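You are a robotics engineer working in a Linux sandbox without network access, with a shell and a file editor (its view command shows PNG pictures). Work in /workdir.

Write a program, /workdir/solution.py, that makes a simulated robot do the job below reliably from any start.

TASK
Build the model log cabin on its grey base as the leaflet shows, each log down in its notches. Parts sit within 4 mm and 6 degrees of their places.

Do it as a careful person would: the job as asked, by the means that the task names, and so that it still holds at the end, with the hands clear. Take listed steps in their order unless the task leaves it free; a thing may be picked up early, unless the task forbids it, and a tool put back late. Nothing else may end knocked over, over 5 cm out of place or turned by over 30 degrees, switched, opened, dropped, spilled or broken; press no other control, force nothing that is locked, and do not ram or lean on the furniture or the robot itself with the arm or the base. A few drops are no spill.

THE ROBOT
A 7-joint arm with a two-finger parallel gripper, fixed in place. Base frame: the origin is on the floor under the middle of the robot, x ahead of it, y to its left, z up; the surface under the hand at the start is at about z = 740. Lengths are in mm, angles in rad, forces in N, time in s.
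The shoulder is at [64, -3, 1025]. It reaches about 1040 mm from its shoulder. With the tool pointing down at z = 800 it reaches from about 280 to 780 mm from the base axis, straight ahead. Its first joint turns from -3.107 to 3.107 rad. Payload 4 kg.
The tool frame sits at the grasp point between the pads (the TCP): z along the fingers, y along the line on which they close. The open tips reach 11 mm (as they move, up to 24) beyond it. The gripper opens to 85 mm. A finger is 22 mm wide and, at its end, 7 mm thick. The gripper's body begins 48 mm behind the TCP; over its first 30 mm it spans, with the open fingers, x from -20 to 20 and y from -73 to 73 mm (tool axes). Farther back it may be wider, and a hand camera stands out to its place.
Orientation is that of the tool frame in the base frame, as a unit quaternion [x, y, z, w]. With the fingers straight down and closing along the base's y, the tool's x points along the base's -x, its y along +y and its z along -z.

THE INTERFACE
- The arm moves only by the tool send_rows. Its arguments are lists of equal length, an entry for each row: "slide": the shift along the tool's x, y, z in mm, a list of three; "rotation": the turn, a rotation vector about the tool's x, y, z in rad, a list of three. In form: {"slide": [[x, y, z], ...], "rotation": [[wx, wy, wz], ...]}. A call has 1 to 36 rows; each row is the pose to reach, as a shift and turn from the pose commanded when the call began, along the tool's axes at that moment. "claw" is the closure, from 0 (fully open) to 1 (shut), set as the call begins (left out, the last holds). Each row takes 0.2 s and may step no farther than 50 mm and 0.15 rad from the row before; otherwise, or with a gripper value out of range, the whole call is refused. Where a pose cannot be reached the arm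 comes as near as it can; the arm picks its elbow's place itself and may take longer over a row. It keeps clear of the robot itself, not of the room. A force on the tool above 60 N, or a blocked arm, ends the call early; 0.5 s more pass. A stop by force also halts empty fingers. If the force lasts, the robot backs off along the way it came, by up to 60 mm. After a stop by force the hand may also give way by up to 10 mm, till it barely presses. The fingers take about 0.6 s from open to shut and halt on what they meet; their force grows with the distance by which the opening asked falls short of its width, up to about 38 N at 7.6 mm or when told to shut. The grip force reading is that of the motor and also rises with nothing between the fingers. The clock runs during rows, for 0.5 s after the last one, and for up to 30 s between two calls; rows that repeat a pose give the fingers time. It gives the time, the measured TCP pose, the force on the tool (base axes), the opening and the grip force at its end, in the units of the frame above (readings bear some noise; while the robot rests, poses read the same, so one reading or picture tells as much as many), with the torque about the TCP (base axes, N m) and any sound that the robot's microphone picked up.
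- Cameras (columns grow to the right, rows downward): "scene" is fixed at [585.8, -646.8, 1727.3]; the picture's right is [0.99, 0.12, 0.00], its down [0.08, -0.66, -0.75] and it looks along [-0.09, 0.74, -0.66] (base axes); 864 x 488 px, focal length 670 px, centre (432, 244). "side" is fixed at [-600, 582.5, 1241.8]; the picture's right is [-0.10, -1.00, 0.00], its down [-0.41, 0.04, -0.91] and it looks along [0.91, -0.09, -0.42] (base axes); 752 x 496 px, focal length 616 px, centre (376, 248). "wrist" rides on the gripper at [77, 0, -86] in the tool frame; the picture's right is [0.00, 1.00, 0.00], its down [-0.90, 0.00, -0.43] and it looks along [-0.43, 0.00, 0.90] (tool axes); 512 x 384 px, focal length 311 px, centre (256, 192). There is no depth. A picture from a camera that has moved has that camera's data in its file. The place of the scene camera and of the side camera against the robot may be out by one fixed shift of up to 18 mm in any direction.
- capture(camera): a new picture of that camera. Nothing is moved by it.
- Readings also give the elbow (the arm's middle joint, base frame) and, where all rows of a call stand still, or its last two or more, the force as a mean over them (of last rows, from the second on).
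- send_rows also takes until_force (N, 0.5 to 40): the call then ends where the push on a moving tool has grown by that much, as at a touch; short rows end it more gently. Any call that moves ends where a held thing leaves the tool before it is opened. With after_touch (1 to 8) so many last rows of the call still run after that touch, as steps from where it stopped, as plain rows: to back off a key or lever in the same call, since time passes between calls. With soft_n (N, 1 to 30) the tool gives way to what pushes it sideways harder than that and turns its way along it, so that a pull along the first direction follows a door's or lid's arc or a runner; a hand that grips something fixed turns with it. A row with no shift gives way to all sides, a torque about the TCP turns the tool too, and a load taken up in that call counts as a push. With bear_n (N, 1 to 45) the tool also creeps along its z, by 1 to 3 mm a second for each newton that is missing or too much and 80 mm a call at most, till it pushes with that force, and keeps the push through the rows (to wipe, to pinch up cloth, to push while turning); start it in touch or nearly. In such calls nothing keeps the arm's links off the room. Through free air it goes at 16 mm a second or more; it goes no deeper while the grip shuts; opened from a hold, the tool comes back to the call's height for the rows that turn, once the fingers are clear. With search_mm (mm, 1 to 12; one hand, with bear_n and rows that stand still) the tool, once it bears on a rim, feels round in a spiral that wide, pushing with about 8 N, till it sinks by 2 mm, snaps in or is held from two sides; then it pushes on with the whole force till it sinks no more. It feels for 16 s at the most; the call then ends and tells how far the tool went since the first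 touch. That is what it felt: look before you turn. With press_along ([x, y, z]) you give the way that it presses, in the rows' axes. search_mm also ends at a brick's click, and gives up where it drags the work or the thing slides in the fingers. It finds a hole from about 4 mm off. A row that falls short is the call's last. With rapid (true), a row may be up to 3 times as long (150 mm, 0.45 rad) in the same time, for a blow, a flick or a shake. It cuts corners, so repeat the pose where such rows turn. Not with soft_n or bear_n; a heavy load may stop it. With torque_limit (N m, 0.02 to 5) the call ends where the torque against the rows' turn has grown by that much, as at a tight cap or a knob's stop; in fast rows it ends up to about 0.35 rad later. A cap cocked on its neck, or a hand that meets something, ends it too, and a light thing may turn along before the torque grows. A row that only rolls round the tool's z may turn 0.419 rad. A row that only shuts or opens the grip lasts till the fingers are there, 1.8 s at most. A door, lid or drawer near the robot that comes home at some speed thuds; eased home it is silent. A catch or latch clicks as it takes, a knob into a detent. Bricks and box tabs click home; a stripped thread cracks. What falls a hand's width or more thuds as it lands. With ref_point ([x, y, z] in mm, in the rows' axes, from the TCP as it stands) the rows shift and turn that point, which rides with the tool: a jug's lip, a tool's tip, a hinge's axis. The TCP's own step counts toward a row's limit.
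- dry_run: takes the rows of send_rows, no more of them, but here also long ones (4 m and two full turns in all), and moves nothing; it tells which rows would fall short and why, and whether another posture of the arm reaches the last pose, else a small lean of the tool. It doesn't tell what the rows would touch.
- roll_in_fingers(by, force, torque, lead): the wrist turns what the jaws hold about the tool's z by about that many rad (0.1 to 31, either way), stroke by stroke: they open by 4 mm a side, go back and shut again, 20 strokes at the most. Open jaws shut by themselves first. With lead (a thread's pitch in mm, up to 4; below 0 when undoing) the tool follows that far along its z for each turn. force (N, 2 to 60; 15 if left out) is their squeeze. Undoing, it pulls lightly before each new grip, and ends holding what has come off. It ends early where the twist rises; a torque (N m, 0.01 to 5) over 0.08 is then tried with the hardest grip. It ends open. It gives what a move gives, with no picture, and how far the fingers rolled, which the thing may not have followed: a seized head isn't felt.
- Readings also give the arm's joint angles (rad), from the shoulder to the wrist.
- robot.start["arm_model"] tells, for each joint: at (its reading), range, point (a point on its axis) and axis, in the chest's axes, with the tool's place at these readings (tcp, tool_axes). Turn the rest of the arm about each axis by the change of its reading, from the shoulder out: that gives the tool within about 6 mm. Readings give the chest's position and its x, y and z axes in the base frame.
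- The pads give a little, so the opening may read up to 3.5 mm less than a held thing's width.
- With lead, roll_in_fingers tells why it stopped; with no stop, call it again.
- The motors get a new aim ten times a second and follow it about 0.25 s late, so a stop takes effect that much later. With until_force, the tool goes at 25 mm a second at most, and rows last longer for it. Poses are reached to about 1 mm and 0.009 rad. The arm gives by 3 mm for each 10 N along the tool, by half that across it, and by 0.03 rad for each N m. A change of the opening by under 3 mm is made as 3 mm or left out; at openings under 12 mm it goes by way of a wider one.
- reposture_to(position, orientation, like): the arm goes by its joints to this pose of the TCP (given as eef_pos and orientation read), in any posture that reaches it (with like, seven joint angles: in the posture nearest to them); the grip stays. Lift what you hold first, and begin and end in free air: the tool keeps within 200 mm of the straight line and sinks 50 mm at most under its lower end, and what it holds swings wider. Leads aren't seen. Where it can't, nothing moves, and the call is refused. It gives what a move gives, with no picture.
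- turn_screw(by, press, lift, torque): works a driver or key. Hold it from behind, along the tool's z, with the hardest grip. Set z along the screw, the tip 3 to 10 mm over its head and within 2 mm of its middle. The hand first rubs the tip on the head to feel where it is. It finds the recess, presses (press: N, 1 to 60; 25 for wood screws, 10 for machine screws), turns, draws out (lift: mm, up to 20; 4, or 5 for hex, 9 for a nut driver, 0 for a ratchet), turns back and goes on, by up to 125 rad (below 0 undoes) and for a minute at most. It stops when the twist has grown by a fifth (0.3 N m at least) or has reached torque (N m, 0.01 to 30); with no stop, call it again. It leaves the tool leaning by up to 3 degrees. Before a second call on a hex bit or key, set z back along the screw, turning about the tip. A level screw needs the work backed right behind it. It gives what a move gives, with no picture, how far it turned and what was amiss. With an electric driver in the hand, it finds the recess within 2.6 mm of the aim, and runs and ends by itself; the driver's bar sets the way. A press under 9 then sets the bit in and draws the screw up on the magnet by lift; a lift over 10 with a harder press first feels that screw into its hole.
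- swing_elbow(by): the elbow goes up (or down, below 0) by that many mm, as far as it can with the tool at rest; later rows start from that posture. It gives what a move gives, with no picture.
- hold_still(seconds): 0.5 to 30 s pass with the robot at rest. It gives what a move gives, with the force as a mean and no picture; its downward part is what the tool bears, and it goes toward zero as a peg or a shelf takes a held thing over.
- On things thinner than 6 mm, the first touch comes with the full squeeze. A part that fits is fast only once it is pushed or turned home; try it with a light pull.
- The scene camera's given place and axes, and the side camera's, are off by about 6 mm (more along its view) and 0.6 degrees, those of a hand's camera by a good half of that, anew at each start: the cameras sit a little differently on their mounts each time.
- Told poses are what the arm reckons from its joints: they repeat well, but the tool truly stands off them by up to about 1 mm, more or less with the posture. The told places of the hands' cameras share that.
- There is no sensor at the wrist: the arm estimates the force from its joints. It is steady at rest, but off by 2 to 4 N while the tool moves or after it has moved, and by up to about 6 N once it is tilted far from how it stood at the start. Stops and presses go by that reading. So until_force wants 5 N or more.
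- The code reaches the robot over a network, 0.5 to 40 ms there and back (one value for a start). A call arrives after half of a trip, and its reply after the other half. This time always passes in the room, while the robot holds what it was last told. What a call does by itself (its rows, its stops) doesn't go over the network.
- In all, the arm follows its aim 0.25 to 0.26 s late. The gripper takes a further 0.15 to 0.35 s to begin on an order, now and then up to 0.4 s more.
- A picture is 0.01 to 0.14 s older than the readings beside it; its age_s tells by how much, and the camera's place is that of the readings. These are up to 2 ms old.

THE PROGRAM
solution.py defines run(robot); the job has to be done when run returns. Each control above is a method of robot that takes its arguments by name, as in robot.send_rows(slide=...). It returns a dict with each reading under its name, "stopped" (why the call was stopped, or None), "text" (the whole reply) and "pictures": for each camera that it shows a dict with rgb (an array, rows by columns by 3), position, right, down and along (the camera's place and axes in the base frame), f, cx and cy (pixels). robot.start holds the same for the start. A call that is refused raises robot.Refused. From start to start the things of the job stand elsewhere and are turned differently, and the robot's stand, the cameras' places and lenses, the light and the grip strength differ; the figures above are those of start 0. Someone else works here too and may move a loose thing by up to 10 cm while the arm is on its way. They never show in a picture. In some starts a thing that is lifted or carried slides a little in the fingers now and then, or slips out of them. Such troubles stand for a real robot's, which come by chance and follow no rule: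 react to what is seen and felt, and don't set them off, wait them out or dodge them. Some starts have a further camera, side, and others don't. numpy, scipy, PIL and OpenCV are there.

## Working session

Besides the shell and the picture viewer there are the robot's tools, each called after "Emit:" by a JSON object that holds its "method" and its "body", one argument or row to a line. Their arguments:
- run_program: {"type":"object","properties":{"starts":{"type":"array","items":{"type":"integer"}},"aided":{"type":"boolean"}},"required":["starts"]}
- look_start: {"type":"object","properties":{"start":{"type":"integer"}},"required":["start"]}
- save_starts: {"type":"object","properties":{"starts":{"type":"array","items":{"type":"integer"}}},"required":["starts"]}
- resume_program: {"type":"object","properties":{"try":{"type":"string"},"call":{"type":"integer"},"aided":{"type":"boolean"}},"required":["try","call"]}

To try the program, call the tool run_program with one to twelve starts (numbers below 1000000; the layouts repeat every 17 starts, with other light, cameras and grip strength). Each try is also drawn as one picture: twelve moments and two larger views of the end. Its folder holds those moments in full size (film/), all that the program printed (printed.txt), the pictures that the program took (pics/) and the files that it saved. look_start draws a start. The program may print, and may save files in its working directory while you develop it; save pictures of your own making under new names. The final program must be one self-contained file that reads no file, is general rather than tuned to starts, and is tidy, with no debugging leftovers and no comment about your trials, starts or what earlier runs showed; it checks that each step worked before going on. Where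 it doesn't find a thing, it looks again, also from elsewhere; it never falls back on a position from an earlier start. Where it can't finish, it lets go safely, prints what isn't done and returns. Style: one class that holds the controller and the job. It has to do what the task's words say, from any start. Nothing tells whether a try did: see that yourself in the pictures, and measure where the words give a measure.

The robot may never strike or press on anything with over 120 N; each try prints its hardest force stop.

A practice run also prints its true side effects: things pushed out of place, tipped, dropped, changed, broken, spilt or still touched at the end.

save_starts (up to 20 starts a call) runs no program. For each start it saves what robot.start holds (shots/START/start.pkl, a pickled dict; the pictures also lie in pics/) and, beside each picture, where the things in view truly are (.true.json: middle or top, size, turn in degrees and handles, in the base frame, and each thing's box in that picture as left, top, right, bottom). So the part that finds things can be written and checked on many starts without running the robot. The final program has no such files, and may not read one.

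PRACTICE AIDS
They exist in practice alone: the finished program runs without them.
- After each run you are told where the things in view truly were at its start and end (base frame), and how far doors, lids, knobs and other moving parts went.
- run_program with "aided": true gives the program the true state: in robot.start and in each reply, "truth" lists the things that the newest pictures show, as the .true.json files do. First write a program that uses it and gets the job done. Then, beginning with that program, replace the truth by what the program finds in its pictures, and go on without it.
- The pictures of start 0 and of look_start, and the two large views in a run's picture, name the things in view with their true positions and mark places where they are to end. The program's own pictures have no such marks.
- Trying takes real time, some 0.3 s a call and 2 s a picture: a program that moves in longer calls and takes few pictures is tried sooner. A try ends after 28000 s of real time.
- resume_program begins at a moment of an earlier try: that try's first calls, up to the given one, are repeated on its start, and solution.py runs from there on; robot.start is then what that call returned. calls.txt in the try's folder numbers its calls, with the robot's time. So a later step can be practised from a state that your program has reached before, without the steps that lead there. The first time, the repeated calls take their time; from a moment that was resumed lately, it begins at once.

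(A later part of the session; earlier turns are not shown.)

Emit:
{"method": "run_program", "body": {
  "starts": [348,600001,600002,600003,600004,600005],
  "aided": false
}}

```text
start 348: the program ran to its end; ended at 711 s after 415 calls; force stops 0; side effects: none; picture: runs/038_start348/film.png
truly, at the start (base frame, mm): cabin base middle [562.0, 102.0, 752.0], turned -97.0 degrees; cabin door middle [426.0, -9.0, 767.0], turned -100.0 degrees; cross log middle [389.0, 210.0, 751.0], turned -63.0 degrees; cross log middle [438.0, 333.0, 751.0], turned 0.0 degrees; long log middle [380.0, -111.0, 751.0], turned -90.0 degrees; short log middle [375.0, -355.0, 751.0], turned -23.0 degrees; short log middle [566.0, -316.0, 751.0], turned 115.0 degrees; cross log middle [416.0, 382.0, 751.0], turned 3.0 degrees; cross log middle [410.0, 474.0, 751.0], turned -28.0 degrees; long log middle [422.0, -150.0, 751.0], turned -90.0 degrees; short log middle [468.0, -232.0, 751.0], turned -82.0 degrees; short log middle [726.0, 5.0, 751.0], turned -104.0 degrees; cross log middle [613.0, 528.0, 751.0], turned -34.0 degrees; cross log middle [483.0, 609.0, 751.0], turned 78.0 degrees; long log middle [577.0, -140.0, 751.0], turned -93.0 degrees; long log middle [524.0, -149.0, 751.0], turned -96.0 degrees
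truly, at the end (base frame, mm): cabin base middle [562.0, 102.0, 752.0], turned -97.0 degrees; cabin door middle [521.0, 107.0, 781.0], turned -96.0 degrees; cross log middle [577.0, 171.0, 765.0], turned 173.0 degrees; cross log middle [561.0, 32.0, 765.0], turned -6.0 degrees; long log middle [521.0, 108.0, 820.0], turned 83.0 degrees; short log middle [515.0, 48.0, 798.0], turned -97.0 degrees; short log middle [528.0, 167.0, 798.0], turned 83.0 degrees; cross log middle [576.0, 171.0, 787.0], turned -7.0 degrees; cross log middle [561.0, 32.0, 787.0], turned -7.0 degrees; long log middle [616.0, 97.0, 820.0], turned 83.0 degrees; short log middle [515.0, 48.0, 776.0], turned -96.0 degrees; short log middle [528.0, 167.0, 776.0], turned 83.0 degrees; cross log middle [561.0, 33.0, 809.0], turned -6.0 degrees; cross log middle [576.0, 172.0, 809.0], turned -7.0 degrees; long log middle [616.0, 96.0, 798.0], turned 84.0 degrees; long log middle [617.0, 96.0, 776.0], turned 84.0 degrees
The cabin is built.

start 600001: the program ran to its end; ended at 689 s after 399 calls; force stops 0; side effects: none; picture: runs/038_start600001/film.png
truly, at the start (base frame, mm): cabin base middle [709.0, 25.0, 752.0], turned -4.0 degrees; cabin door middle [528.0, -94.0, 767.0], turned -108.0 degrees; cross log middle [529.0, 166.0, 751.0], turned 0.0 degrees; cross log middle [541.0, 226.0, 751.0], turned 174.0 degrees; long log middle [450.0, -279.0, 751.0], turned -88.0 degrees; short log middle [485.0, -441.0, 751.0], turned -57.0 degrees; short log middle [614.0, -470.0, 751.0], turned -108.0 degrees; cross log middle [550.0, 281.0, 751.0], turned -8.0 degrees; cross log middle [548.0, 358.0, 751.0], turned 168.0 degrees; long log middle [503.0, -252.0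, 751.0], turned -91.0 degrees; short log middle [724.0, -321.0, 751.0], turned 99.0 degrees; short log middle [499.0, -569.0, 751.0], turned 174.0 degrees; cross log middle [486.0, 529.0, 751.0], turned -46.0 degrees; cross log middle [625.0, 523.0, 751.0], turned -114.0 degrees; long log middle [578.0, -298.0, 751.0], turned -90.0 degrees; long log middle [627.0, -274.0, 751.0], turned -86.0 degrees
truly, at the end (base frame, mm): cabin base middle [709.0, 25.0, 752.0], turned -4.0 degrees; cabin door middle [705.0, -17.0, 781.0], turned 176.0 degrees; cross log middle [639.0, 37.0, 765.0], turned 86.0 degrees; cross log middle [779.0, 26.0, 765.0], turned -95.0 degrees; long log middle [712.0, 79.0, 820.0], turned -4.0 degrees; short log middle [766.0, -21.0, 798.0], turned -4.0 degrees; short log middle [765.0, -21.0, 776.0], turned -4.0 degrees; cross log middle [639.0, 36.0, 787.0], turned 86.0 degrees; cross log middle [779.0, 26.0, 787.0], turned 86.0 degrees; long log middle [711.0, 79.0, 798.0], turned -4.0 degrees; short log middle [647.0, -12.0, 776.0], turned 176.0 degrees; short log middle [647.0, -12.0, 798.0], turned 176.0 degrees; cross log middle [779.0, 26.0, 809.0], turned 87.0 degrees; cross log middle [639.0, 36.0, 809.0], turned -93.0 degrees; long log middle [706.0, -17.0, 820.0], turned -4.0 degrees; long log middle [712.0, 79.0, 776.0], turned -4.0 degrees
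The cabin is built.

start 600002: the program ran to its end; ended at 679 s after 403 calls; force stops 0; side effects: none; picture: runs/038_start600002/film.png
truly, at the start (base frame, mm): cabin base middle [724.0, 124.0, 752.0], turned 95.0 degrees; cabin door middle [551.0, 136.0, 767.0], turned -121.0 degrees; cross log middle [504.0, 276.0, 751.0], turned -3.0 degrees; cross log middle [582.0, 340.0, 751.0], turned -172.0 degrees; long log middle [451.0, -186.0, 751.0], turned -91.0 degrees; short log middle [455.0, -351.0, 751.0], turned 111.0 degrees; short log middle [566.0, -411.0, 751.0], turned -147.0 degrees; cross log middle [568.0, 417.0, 751.0], turned 22.0 degrees; cross log middle [579.0, 620.0, 751.0], turned -175.0 degrees; long log middle [526.0, -186.0, 751.0], turned -85.0 degrees; short log middle [750.0, -283.0, 751.0], turned -130.0 degrees; short log middle [558.0, -334.0, 751.0], turned 1.0 degrees; cross log middle [488.0, 495.0, 751.0], turned 2.0 degrees; cross log middle [640.0, 562.0, 751.0], turned -2.0 degrees; long log middle [600.0, -161.0, 751.0], turned -87.0 degrees; long log middle [667.0, -372.0, 751.0], turned 88.0 degrees
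truly, at the end (base frame, mm): cabin base middle [724.0, 124.0, 752.0], turned 95.0 degrees; cabin door middle [766.0, 128.0, 781.0], turned 95.0 degrees; cross log middle [724.0, 54.0, 765.0], turned 5.0 degrees; cross log middle [712.0, 193.0, 765.0], turned -175.0 degrees; long log middle [670.0, 119.0, 798.0], turned 95.0 degrees; short log middle [761.0, 187.0, 776.0], turned 94.0 degrees; short log middle [770.0, 68.0, 798.0], turned -85.0 degrees; cross log middle [724.0, 54.0, 787.0], turned 5.0 degrees; cross log middle [712.0, 193.0, 809.0], turned -175.0 degrees; long log middle [670.0, 119.0, 776.0], turned 94.0 degrees; short log middle [761.0, 186.0, 798.0], turned 95.0 degrees; short log middle [771.0, 69.0, 776.0], turned -85.0 degrees; cross log middle [713.0, 193.0, 787.0], turned 5.0 degrees; cross log middle [724.0, 54.0, 809.0], turned 5.0 degrees; long log middle [670.0, 119.0, 820.0], turned -85.0 degrees; long log middle [766.0, 127.0, 820.0], turned 95.0 degrees
The cabin is built.

start 600003: the program ran to its end; ended at 837 s after 425 calls; force stops 0; side effects: none; picture: runs/038_start600003/film.png
truly, at the start (base frame, mm): cabin base middle [437.0, 513.0, 752.0], turned 150.0 degrees; cabin door middle [357.0, 307.0, 767.0], turned -22.0 degrees; cross log middle [170.0, 488.0, 751.0], turned 48.0 degrees; cross log middle [138.0, 527.0, 751.0], turned 40.0 degrees; long log middle [445.0, 140.0, 751.0], turned -45.0 degrees; short log middle [853.0, 225.0, 751.0], turned 136.0 degrees; short log middle [659.0, -7.0, 751.0], turned 82.0 degrees; cross log middle [82.0, 563.0, 751.0], turned 47.0 degrees; cross log middle [70.0, 617.0, 751.0], turned 46.0 degrees; long log middle [475.0, 192.0, 751.0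], turned -45.0 degrees; short log middle [698.0, 231.0, 751.0], turned -38.0 degrees; short log middle [562.0, 28.0, 751.0], turned -72.0 degrees; cross log middle [8.0, 645.0, 751.0], turned 33.0 degrees; cross log middle [-54.0, 760.0, 751.0], turned -25.0 degrees; long log middle [529.0, 231.0, 751.0], turned -48.0 degrees; long log middle [552.0, 269.0, 751.0], turned -45.0 degrees
truly, at the end (base frame, mm): cabin base middle [437.0, 513.0, 752.0], turned 150.0 degrees; cabin door middle [458.0, 549.0, 781.0], turned -30.0 degrees; cross log middle [495.0, 473.0, 765.0], turned 60.0 degrees; cross log middle [374.0, 543.0, 765.0], turned 60.0 degrees; long log middle [410.0, 467.0, 798.0], turned -30.0 degrees; short log middle [407.0, 580.0, 798.0], turned 150.0 degrees; short log middle [509.0, 520.0, 798.0], turned -30.0 degrees; cross log middle [495.0, 473.0, 809.0], turned 60.0 degrees; cross log middle [374.0, 544.0, 809.0], turned 60.0 degrees; long log middle [410.0, 467.0, 776.0], turned -30.0 degrees; short log middle [509.0, 520.0, 776.0], turned -30.0 degrees; short log middle [407.0, 579.0, 776.0], turned 150.0 degrees; cross log middle [495.0, 473.0, 787.0], turned 60.0 degrees; cross log middle [373.0, 543.0, 787.0], turned -120.0 degrees; long log middle [458.0, 550.0, 820.0], turned -30.0 degrees; long log middle [410.0, 467.0, 820.0], turned -30.0 degrees
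The cabin is built.

start 600004: the program ran to its end; ended at 697 s after 410 calls; force stops 0; side effects: none; picture: runs/038_start600004/film.png
truly, at the start (base frame, mm): cabin base middle [482.0, 495.0, 752.0], turned 134.0 degrees; cabin door middle [337.0, 282.0, 767.0], turned -40.0 degrees; cross log middle [333.0, 379.0, 751.0], turned 36.0 degrees; cross log middle [260.0, 449.0, 751.0], turned 14.0 degrees; long log middle [497.0, 72.0, 751.0], turned -49.0 degrees; short log middle [686.0, -9.0, 751.0], turned 28.0 degrees; short log middle [860.0, 121.0, 751.0], turned -167.0 degrees; cross log middle [158.0, 482.0, 751.0], turned 59.0 degrees; cross log middle [166.0, 570.0, 751.0], turned 47.0 degrees; long log middle [559.0, 149.0, 751.0], turned -37.0 degrees; short log middle [776.0, 192.0, 751.0], turned 33.0 degrees; short log middle [498.0, 293.0, 751.0], turned -129.0 degrees; cross log middle [110.0, 603.0, 751.0], turned 38.0 degrees; cross log middle [64.0, 713.0, 751.0], turned 51.0 degrees; long log middle [744.0, 372.0, 751.0], turned 138.0 degrees; long log middle [621.0, 183.0, 751.0], turned -45.0 degrees
truly, at the end (base frame, mm): cabin base middle [482.0, 495.0, 752.0], turned 134.0 degrees; cabin door middle [512.0, 524.0, 781.0], turned 134.0 degrees; cross log middle [527.0, 441.0, 765.0], turned 44.0 degrees; cross log middle [430.0, 541.0, 765.0], turned 44.0 degrees; long log middle [512.0, 524.0, 820.0], turned -46.0 degrees; short log middle [471.0, 567.0, 798.0], turned 134.0 degrees; short log middle [553.0, 482.0, 798.0], turned -46.0 degrees; cross log middle [527.0, 441.0, 787.0], turned 45.0 degrees; cross log middle [430.0, 541.0, 787.0], turned 44.0 degrees; long log middle [444.0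, 457.0, 798.0], turned 134.0 degrees; short log middle [471.0, 567.0, 776.0], turned 134.0 degrees; short log middle [554.0, 482.0, 776.0], turned -45.0 degrees; cross log middle [526.0, 441.0, 809.0], turned 45.0 degrees; cross log middle [429.0, 541.0, 809.0], turned 44.0 degrees; long log middle [443.0, 457.0, 820.0], turned 134.0 degrees; long log middle [444.0, 457.0, 776.0], turned 134.0 degrees
The cabin is built.

start 600005: the program ran to its end; ended at 672 s after 402 calls; force stops 0; side effects: none; picture: runs/038_start600005/film.png
truly, at the start (base frame, mm): cabin base middle [570.0, 422.0, 752.0], turned -46.0 degrees; cabin door middle [443.0, 273.0, 767.0], turned -40.0 degrees; cross log middle [375.0, 467.0, 751.0], turned 43.0 degrees; cross log middle [316.0, 483.0, 751.0], turned 41.0 degrees; long log middle [614.0, 51.0, 751.0], turned -46.0 degrees; short log middle [725.0, -61.0, 751.0], turned 153.0 degrees; short log middle [842.0, -51.0, 751.0], turned 7.0 degrees; cross log middle [280.0, 522.0, 751.0], turned 50.0 degrees; cross log middle [305.0, 616.0, 751.0], turned 41.0 degrees; long log middle [636.0, 107.0, 751.0], turned -45.0 degrees; short log middle [842.0, 75.0, 751.0], turned 154.0 degrees; short log middle [794.0, 30.0, 751.0], turned 158.0 degrees; cross log middle [168.0, 620.0, 751.0], turned 26.0 degrees; cross log middle [92.0, 690.0, 751.0], turned 62.0 degrees; long log middle [650.0, 163.0, 751.0], turned -50.0 degrees; long log middle [718.0, 191.0, 751.0], turned -48.0 degrees
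truly, at the end (base frame, mm): cabin base middle [570.0, 422.0, 752.0], turned -46.0 degrees; cabin door middle [540.0, 393.0, 781.0], turned -47.0 degrees; cross log middle [526.0, 477.0, 765.0], turned 44.0 degrees; cross log middle [623.0, 375.0, 765.0], turned 44.0 degrees; long log middle [609.0, 459.0, 820.0], turned 134.0 degrees; short log middle [499.0, 436.0, 776.0], turned 134.0 degrees; short log middle [581.0, 350.0, 798.0], turned -46.0 degrees; cross log middle [526.0, 477.0, 787.0], turned 44.0 degrees; cross log middle [623.0, 376.0, 787.0], turned 44.0 degrees; long log middle [539.0, 394.0, 820.0], turned -46.0 degrees; short log middle [581.0, 350.0, 776.0], turned -46.0 degrees; short log middle [498.0, 436.0, 798.0], turned 134.0 degrees; cross log middle [526.0, 477.0, 809.0], turned 43.0 degrees; cross log middle [623.0, 376.0, 809.0], turned 43.0 degrees; long log middle [609.0, 459.0, 798.0], turned -46.0 degrees; long log middle [609.0, 460.0, 776.0], turned -46.0 degrees
The cabin is built.
```

```bash
cd /workdir/dev; cat endpic.py; cat events.py; python endpic.py 038_start348 038_start600001 038_start600002 038_start600003 038_start600004 038_start600005; python events.py 038_start348 038_start600001 038_start600002 038_start600003 038_start600004 038_start600005
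```

```text
import sys,cv2,numpy as np
ims=[]
for r in sys.argv[1:]:
    f=cv2.imread(f'/workdir/runs/{r}/film.png'); a=f[600:,693:1226].copy()
    cv2.putText(a,r,(5,390),0,.7,(0,255,255),2); ims.append(cv2.resize(a,None,fx=.8,fy=.8,interpolation=cv2.INTER_AREA))
while len(ims)%3: ims.append(ims[0]*0)
cv2.imwrite('/workdir/tmp/o.png',np.vstack([np.hstack(ims[i:i+3]) for i in range(0,len(ims),3)]))
import sys,glob,json,cv2,numpy as np
# pictures round each search (fingers wide open) in a run that has no log
rows=[]
for r in sys.argv[1:]:
    F=sorted(glob.glob(f'/workdir/runs/{r}/pics/*_wrist.png')); I=[cv2.imread(f) for f in F]
    G=np.array([cv2.GaussianBlur(i.mean(2),(0,0),1) for i in I]); ref=np.median(G[1:16],0); dark=np.percentile(G[1:16],90,axis=0)<60
    edge=np.abs(cv2.Sobel(ref,-1,1,0)); edge[:200]=0; edge=edge*(cv2.dilate(dark.astype(np.uint8),np.ones((5,5)))>0)
    m=edge>np.percentile(edge[edge>0],90); sx=np.sign(cv2.Sobel(ref,-1,1,0))[m]
    wide=np.array([np.mean(cv2.Sobel(g,-1,1,0)[m]*sx>15) for g in G])>0.55
    first=np.flatnonzero(~wide[5:])[0]+5; ev=[i for i in range(first,len(F)) if wide[i] and not wide[i-1]]
    print(r,[(F[i].split('/')[-1][:3],int(np.argmin(np.r_[wide[i:],0]))) for i in ev])
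    for i in ev:
        row=[]
        for j in (i-3,i-2,i-1,i,min(i+2,len(F)-1)):
            a=cv2.resize(I[j],None,fx=.55,fy=.55,interpolation=cv2.INTER_AREA); cv2.putText(a,r[9:]+' '+F[j].split('/')[-1][:3],(4,16),0,.5,(0,255,255),2); row.append(a)
        rows.append(np.hstack(row))
for k in range(0,len(rows),6): cv2.imwrite(f'/workdir/tmp/e{k//6}.png',np.vstack(rows[k:k+6]))
print(len(rows))
038_start348 [('159', 4), ('279', 4)]
038_start600001 [('077', 4)]
038_start600002 [('435', 4)]
038_start600003 [('173', 4), ('431', 8)]
038_start600004 [('263', 4), ('326', 4), ('443', 4)]
038_start600005 [('056', 4)]
10
```

View /workdir/tmp/o.png

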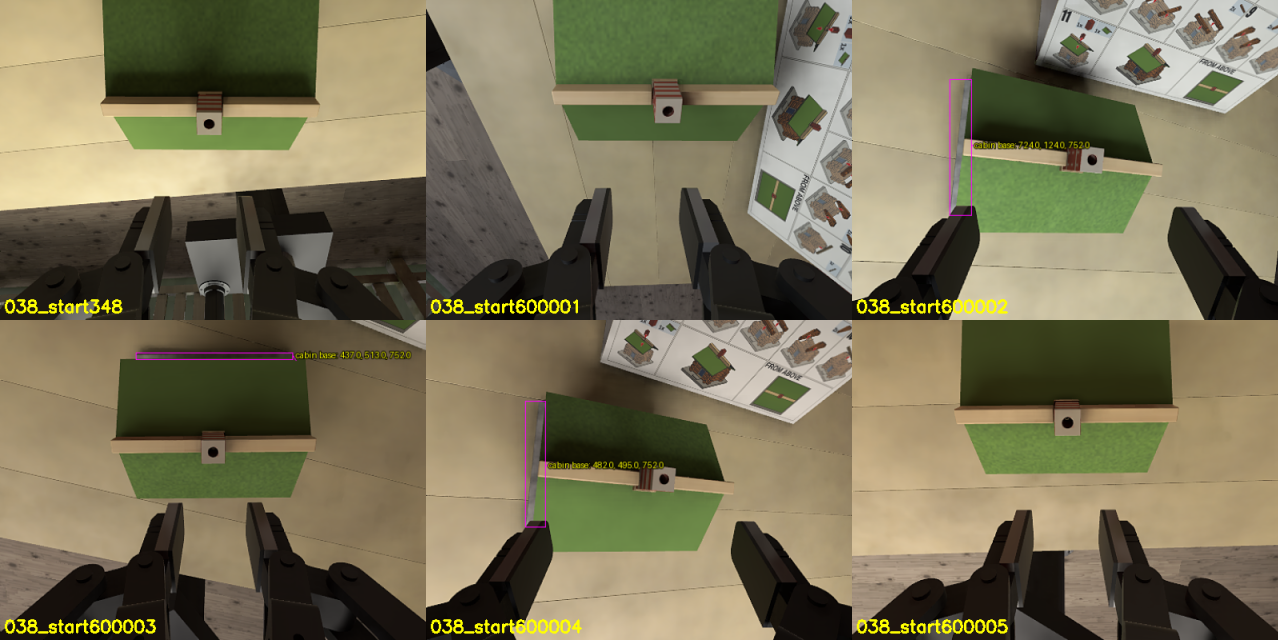

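View /workdir/tmp/e0.png

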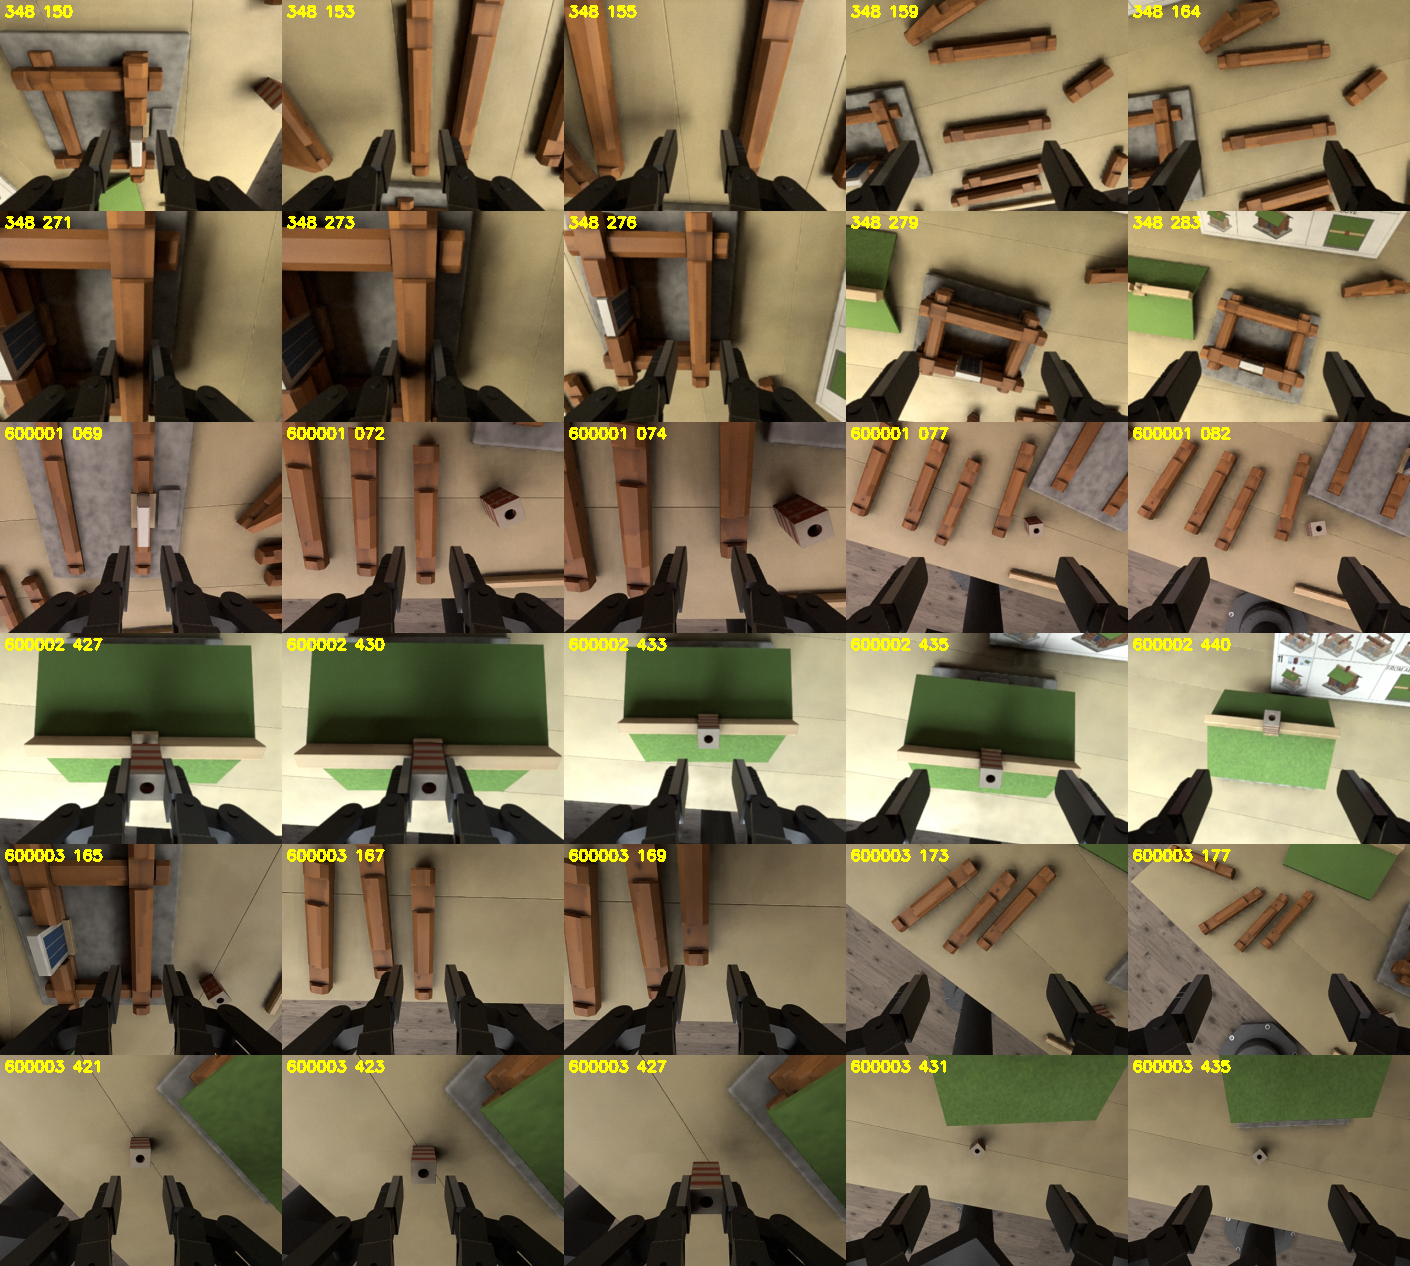

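View /workdir/tmp/e1.png

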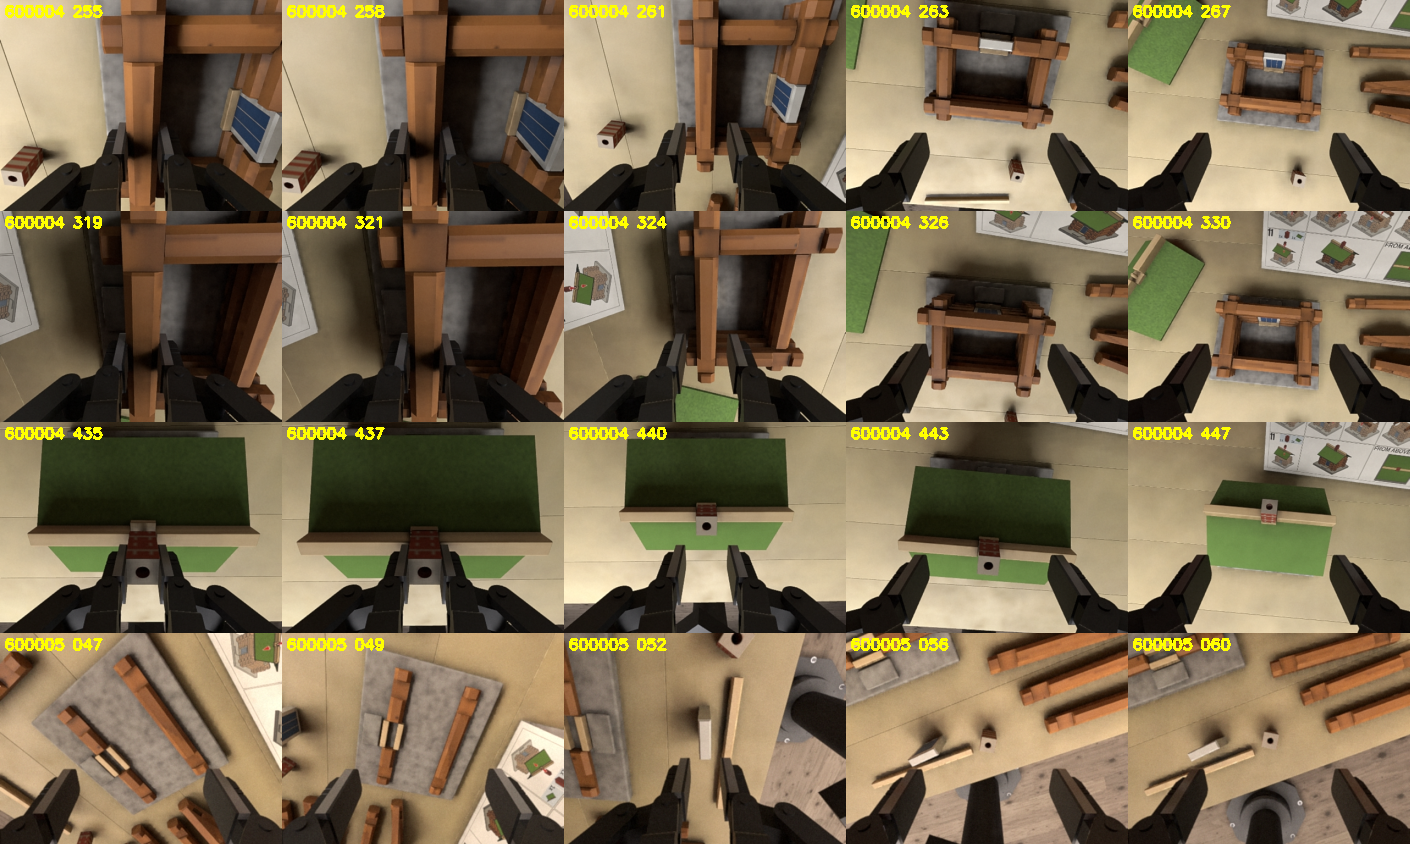

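```bash
cd /workdir; ls runs/038_start600003; sed -n '1,3p' runs/038_start600003/calls.txt | cut -c1-300; cat dev/poses.py; cd dev; python poses.py 038_start600003 419 470
```

```text
calls.txt
film
film.png
pics
printed.txt
solution.py
1 0.1 s capture
2 1.3 s send_rows
3 5.4 s send_rows
import glob,json,sys,numpy as np,cv2
n=lambda f:int(f.split('/')[-1][:3])
def tool(f):
    j=json.load(open(f)); C=np.eye(4); C[:3,0]=j['right'];C[:3,1]=j['down'];C[:3,2]=j['along'];C[:3,3]=j['position']
    R=np.array([[0,1,0],[-0.9026,0,-0.4305],[-0.4305,0,0.9026]]).T
    M=np.eye(4);M[:3,:3]=R;M[:3,3]=(77,0,-86)
    return C@np.linalg.inv(M)
r,lo,hi=sys.argv[1],int(sys.argv[2]),int(sys.argv[3]); ims=[]
for f in sorted(glob.glob(f'/workdir/runs/{r}/pics/*_wrist.json')):
    if lo<=n(f)<=hi:
        T=tool(f); print(n(f),np.round(T[:3,3],1),np.round(T[:3,2],3),np.round(T[:3,1],3))
        if len(sys.argv)<5 or str(n(f)) in sys.argv[4:]:
            a=cv2.resize(cv2.imread(f[:-4]+'png'),None,fx=.7,fy=.7,interpolation=cv2.INTER_AREA); cv2.putText(a,str(n(f)),(4,16),0,.5,(0,255,255),2); ims.append(a)
while len(ims)%4: ims.append(ims[0]*0)
cv2.imwrite('/workdir/tmp/o.png',np.vstack([np.hstack(ims[i:i+4]) for i in range(0,len(ims),4)]))
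419 [413.7 527.2 988.7] [-0.044 -0.074 -0.996] [-0.501 -0.861  0.086]
421 [292.9 419.  852.8] [ 0.001  0.003 -1.   ] [0.973 0.232 0.001]
423 [292.1 418.1 821.2] [ 0.     0.002 -1.   ] [0.969 0.248 0.001]
427 [291.8 418.3 818.6] [-0.001  0.001 -1.   ] [ 0.967  0.256 -0.   ]
431 [331.2 432.1 987.6] [ 0.049  0.075 -0.996] [ 0.847 -0.531  0.002]
433 [352.7 347.6 974.3] [-0.055  0.542 -0.839] [ 0.787 -0.493 -0.37 ]
435 [308.6 395.9 988.3] [ 0.18   0.286 -0.941] [ 0.847 -0.531  0.   ]
437 [246.1 414.3 973.6] [ 0.513  0.187 -0.838] [ 0.785 -0.496  0.37 ]
440 [ 443.4  520.9 1015. ] [ 0.06   0.071 -0.996] [ 0.803 -0.596  0.006]
442 [ 454.8  450.5 1003.1] [-0.018  0.547 -0.837] [ 0.747 -0.549 -0.375]
444 [ 383.4  440.4 1068.2] [ 0.379  0.517 -0.768] [ 0.807 -0.59   0.002]
446 [ 371.7  511.4 1003.4] [ 0.526  0.146 -0.838] [ 0.745 -0.554  0.371]
448 [302.  409.  853.9] [-0.011  0.1   -0.995] [0.991 0.135 0.003]
450 [301.6 411.6 821.5] [-0.012  0.099 -0.995] [0.99  0.144 0.002]
454 [301.4 415.6 818.8] [-0.013  0.099 -0.995] [0.988 0.152 0.002]
456 [430.6 506.  972.8] [ 0.049  0.086 -0.995] [ 0.863 -0.504 -0.001]
458 [431.3 506.7 951.8] [ 0.049  0.086 -0.995] [ 0.863 -0.505 -0.001]
460 [430.8 506.9 936.1] [ 0.049  0.086 -0.995] [ 0.863 -0.505 -0.001]
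463 [ 427.2  500.9 1005.8] [ 0.049  0.086 -0.995] [ 0.863 -0.504 -0.001]
```

Emit:
{"method": "run_program", "body": {
  "starts": [600006,600007,600008,600009,600010,600011],
  "aided": false
}}

```text
start 600006: the program ran to its end; ended at 864 s after 470 calls; force stops 0; side effects: none; picture: runs/039_start600006/film.png
truly, at the start (base frame, mm): cabin base middle [562.0, 102.0, 752.0], turned -97.0 degrees; cabin door middle [426.0, -9.0, 767.0], turned -100.0 degrees; cross log middle [389.0, 210.0, 751.0], turned -63.0 degrees; cross log middle [438.0, 333.0, 751.0], turned 0.0 degrees; long log middle [380.0, -111.0, 751.0], turned -90.0 degrees; short log middle [375.0, -355.0, 751.0], turned -23.0 degrees; short log middle [566.0, -316.0, 751.0], turned 115.0 degrees; cross log middle [416.0, 382.0, 751.0], turned 3.0 degrees; cross log middle [410.0, 474.0, 751.0], turned -28.0 degrees; long log middle [422.0, -150.0, 751.0], turned -90.0 degrees; short log middle [468.0, -232.0, 751.0], turned -82.0 degrees; short log middle [726.0, 5.0, 751.0], turned -104.0 degrees; cross log middle [613.0, 528.0, 751.0], turned -34.0 degrees; cross log middle [483.0, 609.0, 751.0], turned 78.0 degrees; long log middle [577.0, -140.0, 751.0], turned -93.0 degrees; long log middle [524.0, -149.0, 751.0], turned -96.0 degrees
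truly, at the end (base frame, mm): cabin base middle [562.0, 102.0, 752.0], turned -97.0 degrees; cabin door middle [521.0, 107.0, 781.0], turned -97.0 degrees; cross log middle [576.0, 172.0, 765.0], turned 174.0 degrees; cross log middle [560.0, 33.0, 765.0], turned -6.0 degrees; long log middle [520.0, 107.0, 820.0], turned 84.0 degrees; short log middle [514.0, 47.0, 798.0], turned -96.0 degrees; short log middle [527.0, 167.0, 798.0], turned 84.0 degrees; cross log middle [576.0, 171.0, 787.0], turned -7.0 degrees; cross log middle [560.0, 32.0, 809.0], turned -6.0 degrees; long log middle [615.0, 96.0, 820.0], turned 83.0 degrees; short log middle [514.0, 48.0, 776.0], turned -96.0 degrees; short log middle [528.0, 166.0, 776.0], turned 84.0 degrees; cross log middle [576.0, 171.0, 809.0], turned -7.0 degrees; cross log middle [561.0, 32.0, 787.0], turned -6.0 degrees; long log middle [616.0, 97.0, 776.0], turned 84.0 degrees; long log middle [616.0, 96.0, 798.0], turned 84.0 degrees
The cabin is built.

start 600007: the program ran to its end; ended at 697 s after 408 calls; force stops 0; side effects: none; picture: runs/039_start600007/film.png
truly, at the start (base frame, mm): cabin base middle [514.0, 468.0, 752.0], turned -47.0 degrees; cabin door middle [356.0, 328.0, 767.0], turned -40.0 degrees; cross log middle [297.0, 476.0, 751.0], turned 48.0 degrees; cross log middle [222.0, 489.0, 751.0], turned 52.0 degrees; long log middle [511.0, 152.0, 751.0], turned -46.0 degrees; short log middle [653.0, -11.0, 751.0], turned -120.0 degrees; short log middle [769.0, -41.0, 751.0], turned 56.0 degrees; cross log middle [47.0, 738.0, 751.0], turned -147.0 degrees; cross log middle [234.0, 634.0, 751.0], turned 47.0 degrees; long log middle [565.0, 167.0, 751.0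], turned -39.0 degrees; short log middle [807.0, 33.0, 751.0], turned -40.0 degrees; short log middle [882.0, 134.0, 751.0], turned 28.0 degrees; cross log middle [192.0, 665.0, 751.0], turned 46.0 degrees; cross log middle [118.0, 658.0, 751.0], turned 45.0 degrees; long log middle [603.0, 209.0, 751.0], turned -44.0 degrees; long log middle [647.0, 229.0, 751.0], turned -46.0 degrees
truly, at the end (base frame, mm): cabin base middle [514.0, 468.0, 752.0], turned -47.0 degrees; cabin door middle [483.0, 440.0, 781.0], turned 133.0 degrees; cross log middle [471.0, 523.0, 765.0], turned 43.0 degrees; cross log middle [565.0, 421.0, 765.0], turned 43.0 degrees; long log middle [554.0, 505.0, 798.0], turned 133.0 degrees; short log middle [443.0, 483.0, 776.0], turned 132.0 degrees; short log middle [523.0, 396.0, 798.0], turned -47.0 degrees; cross log middle [566.0, 420.0, 809.0], turned -137.0 degrees; cross log middle [471.0, 524.0, 787.0], turned 43.0 degrees; long log middle [554.0, 505.0, 776.0], turned 133.0 degrees; short log middle [443.0, 483.0, 798.0], turned 133.0 degrees; short log middle [523.0, 396.0, 776.0], turned -47.0 degrees; cross log middle [565.0, 421.0, 787.0], turned 43.0 degrees; cross log middle [471.0, 523.0, 809.0], turned 43.0 degrees; long log middle [483.0, 440.0, 820.0], turned 133.0 degrees; long log middle [554.0, 505.0, 820.0], turned 133.0 degrees
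The cabin is built.

start 600008: the program ran to its end; ended at 645 s after 395 calls; force stops 0; side effects: none; picture: runs/039_start600008/film.png
truly, at the start (base frame, mm): cabin base middle [388.0, 442.0, 752.0], turned 47.0 degrees; cabin door middle [349.0, 248.0, 767.0], turned -48.0 degrees; cross log middle [172.0, 434.0, 751.0], turned 46.0 degrees; cross log middle [113.0, 464.0, 751.0], turned 42.0 degrees; long log middle [398.0, 109.0, 751.0], turned 127.0 degrees; short log middle [721.0, 32.0, 751.0], turned -130.0 degrees; short log middle [556.0, -23.0, 751.0], turned -55.0 degrees; cross log middle [203.0, 555.0, 751.0], turned -44.0 degrees; cross log middle [78.0, 490.0, 751.0], turned 44.0 degrees; long log middle [472.0, 135.0, 751.0], turned -47.0 degrees; short log middle [625.0, 71.0, 751.0], turned -122.0 degrees; short log middle [796.0, 230.0, 751.0], turned -70.0 degrees; cross log middle [41.0, 569.0, 751.0], turned 59.0 degrees; cross log middle [-41.0, 671.0, 751.0], turned 64.0 degrees; long log middle [480.0, 207.0, 751.0], turned -41.0 degrees; long log middle [547.0, 218.0, 751.0], turned -40.0 degrees
truly, at the end (base frame, mm): cabin base middle [388.0, 442.0, 752.0], turned 47.0 degrees; cabin door middle [419.0, 414.0, 781.0], turned 47.0 degrees; cross log middle [335.0, 396.0, 765.0], turned 137.0 degrees; cross log middle [336.0, 396.0, 809.0], turned 136.0 degrees; long log middle [349.0, 480.0, 820.0], turned -133.0 degrees; short log middle [378.0, 371.0, 798.0], turned -133.0 degrees; short log middle [460.0, 457.0, 776.0], turned 47.0 degrees; cross log middle [432.0, 497.0, 765.0], turned -43.0 degrees; cross log middle [432.0, 498.0, 809.0], turned 136.0 degrees; long log middle [419.0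, 414.0, 820.0], turned 47.0 degrees; short log middle [378.0, 371.0, 776.0], turned -133.0 degrees; short log middle [460.0, 457.0, 798.0], turned 46.0 degrees; cross log middle [336.0, 396.0, 787.0], turned 137.0 degrees; cross log middle [432.0, 498.0, 787.0], turned 137.0 degrees; long log middle [349.0, 479.0, 776.0], turned 47.0 degrees; long log middle [349.0, 480.0, 798.0], turned 47.0 degrees
The cabin is built.

start 600009: the program ran to its end; ended at 737 s after 440 calls; force stops 0; side effects: none; picture: runs/039_start600009/film.png
truly, at the start (base frame, mm): cabin base middle [636.0, 86.0, 752.0], turned -83.0 degrees; cabin door middle [484.0, -55.0, 767.0], turned -101.0 degrees; cross log middle [549.0, 267.0, 751.0], turned 0.0 degrees; cross log middle [494.0, 332.0, 751.0], turned 3.0 degrees; long log middle [376.0, -193.0, 751.0], turned 88.0 degrees; short log middle [541.0, -339.0, 751.0], turned 75.0 degrees; short log middle [802.0, -207.0, 751.0], turned 50.0 degrees; cross log middle [493.0, 395.0, 751.0], turned 0.0 degrees; cross log middle [474.0, 442.0, 751.0], turned -6.0 degrees; long log middle [467.0, -204.0, 751.0], turned -83.0 degrees; short log middle [641.0, -387.0, 751.0], turned 110.0 degrees; short log middle [413.0, -394.0, 751.0], turned 104.0 degrees; cross log middle [465.0, 645.0, 751.0], turned 28.0 degrees; cross log middle [486.0, 530.0, 751.0], turned 25.0 degrees; long log middle [526.0, -150.0, 751.0], turned -90.0 degrees; long log middle [588.0, -183.0, 751.0], turned -93.0 degrees
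truly, at the end (base frame, mm): cabin base middle [636.0, 86.0, 752.0], turned -83.0 degrees; cabin door middle [594.0, 81.0, 781.0], turned -84.0 degrees; cross log middle [634.0, 156.0, 765.0], turned 6.0 degrees; cross log middle [649.0, 17.0, 765.0], turned 6.0 degrees; long log middle [690.0, 92.0, 820.0], turned -84.0 degrees; short log middle [587.0, 140.0, 776.0], turned 96.0 degrees; short log middle [601.0, 22.0, 798.0], turned -83.0 degrees; cross log middle [634.0, 156.0, 787.0], turned 6.0 degrees; cross log middle [650.0, 17.0, 787.0], turned 6.0 degrees; long log middle [595.0, 81.0, 820.0], turned 96.0 degrees; short log middle [587.0, 141.0, 798.0], turned 96.0 degrees; short log middle [601.0, 23.0, 776.0], turned -83.0 degrees; cross log middle [650.0, 17.0, 809.0], turned 6.0 degrees; cross log middle [634.0, 156.0, 809.0], turned 6.0 degrees; long log middle [689.0, 92.0, 776.0], turned 96.0 degrees; long log middle [690.0, 92.0, 798.0], turned 97.0 degrees
The cabin is built.

start 600010: the program ran to its end; ended at 660 s after 408 calls; force stops 0; side effects: none; picture: runs/039_start600010/film.png
truly, at the start (base frame, mm): cabin base middle [509.0, 446.0, 752.0], turned -47.0 degrees; cabin door middle [435.0, 332.0, 767.0], turned -61.0 degrees; cross log middle [299.0, 485.0, 751.0], turned 41.0 degrees; cross log middle [275.0, 534.0, 751.0], turned 41.0 degrees; long log middle [545.0, 118.0, 751.0], turned -45.0 degrees; short log middle [654.0, 8.0, 751.0], turned -59.0 degrees; short log middle [761.0, 88.0, 751.0], turned -150.0 degrees; cross log middle [222.0, 558.0, 751.0], turned 47.0 degrees; cross log middle [162.0, 570.0, 751.0], turned 45.0 degrees; long log middle [575.0, 168.0, 751.0], turned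 -43.0 degrees; short log middle [763.0, 12.0, 751.0], turned 34.0 degrees; short log middle [737.0, 414.0, 751.0], turned 5.0 degrees; cross log middle [134.0, 639.0, 751.0], turned 51.0 degrees; cross log middle [77.0, 659.0, 751.0], turned -134.0 degrees; long log middle [633.0, 197.0, 751.0], turned -36.0 degrees; long log middle [698.0, 240.0, 751.0], turned 139.0 degrees
truly, at the end (base frame, mm): cabin base middle [509.0, 446.0, 752.0], turned -47.0 degrees; cabin door middle [478.0, 417.0, 781.0], turned -47.0 degrees; cross log middle [466.0, 500.0, 765.0], turned 43.0 degrees; cross log middle [562.0, 398.0, 765.0], turned 43.0 degrees; long log middle [549.0, 481.0, 820.0], turned 133.0 degrees; short log middle [438.0, 460.0, 798.0], turned 133.0 degrees; short log middle [519.0, 374.0, 776.0], turned -47.0 degrees; cross log middle [466.0, 500.0, 787.0], turned 43.0 degrees; cross log middle [562.0, 399.0, 787.0], turned 43.0 degrees; long log middle [479.0, 416.0, 820.0], turned 133.0 degrees; short log middle [520.0, 373.0, 798.0], turned -47.0 degrees; short log middle [438.0, 460.0, 776.0], turned 134.0 degrees; cross log middle [467.0, 500.0, 809.0], turned 43.0 degrees; cross log middle [562.0, 397.0, 809.0], turned -137.0 degrees; long log middle [549.0, 482.0, 798.0], turned 133.0 degrees; long log middle [549.0, 482.0, 776.0], turned -47.0 degrees
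The cabin is built.

start 600011: the program ran to its end; ended at 742 s after 421 calls; force stops 0; side effects: none; picture: runs/039_start600011/film.png
truly, at the start (base frame, mm): cabin base middle [477.0, 425.0, 752.0], turned -50.0 degrees; cabin door middle [381.0, 233.0, 767.0], turned -56.0 degrees; cross log middle [253.0, 423.0, 751.0], turned 45.0 degrees; cross log middle [204.0, 451.0, 751.0], turned 53.0 degrees; long log middle [494.0, 117.0, 751.0], turned -46.0 degrees; short log middle [637.0, 9.0, 751.0], turned 97.0 degrees; short log middle [894.0, 92.0, 751.0], turned 139.0 degrees; cross log middle [196.0, 514.0, 751.0], turned 44.0 degrees; cross log middle [141.0, 534.0, 751.0], turned 44.0 degrees; long log middle [536.0, 132.0, 751.0], turned -45.0 degrees; short log middle [663.0, -110.0, 751.0], turned -55.0 degrees; short log middle [790.0, -63.0, 751.0], turned -2.0 degrees; cross log middle [77.0, 624.0, 751.0], turned -165.0 degrees; cross log middle [-5.0, 692.0, 751.0], turned 41.0 degrees; long log middle [580.0, 196.0, 751.0], turned -40.0 degrees; long log middle [679.0, 215.0, 751.0], turned 119.0 degrees
truly, at the end (base frame, mm): cabin base middle [477.0, 425.0, 752.0], turned -50.0 degrees; cabin door middle [445.0, 399.0, 781.0], turned -50.0 degrees; cross log middle [437.0, 483.0, 765.0], turned 40.0 degrees; cross log middle [527.0, 376.0, 765.0], turned 40.0 degrees; long log middle [519.0, 459.0, 820.0], turned -50.0 degrees; short log middle [406.0, 444.0, 776.0], turned 130.0 degrees; short log middle [484.0, 353.0, 798.0], turned -50.0 degrees; cross log middle [437.0, 483.0, 787.0], turned 40.0 degrees; cross log middle [527.0, 376.0, 787.0], turned 40.0 degrees; long log middle [445.0,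 398.0, 820.0], turned 130.0 degrees; short log middle [484.0, 354.0, 776.0], turned -50.0 degrees; short log middle [407.0, 444.0, 798.0], turned 130.0 degrees; cross log middle [437.0, 483.0, 809.0], turned -140.0 degrees; cross log middle [527.0, 375.0, 809.0], turned 40.0 degrees; long log middle [518.0, 460.0, 776.0], turned 130.0 degrees; long log middle [519.0, 460.0, 798.0], turned -50.0 degrees
The cabin is built.
```

```bash
cd /workdir/dev; R=$(cd ../runs; ls -d 039_*); python endpic.py $R; python events.py $R
```

```text
039_start600006 [('201', 4), ('221', 4), ('334', 4), ('391', 8)]
039_start600007 [('401', 4)]
039_start600008 [('151', 4)]
039_start600009 [('345', 4), ('404', 4)]
039_start600010 []
039_start600011 [('330', 4)]
9
```

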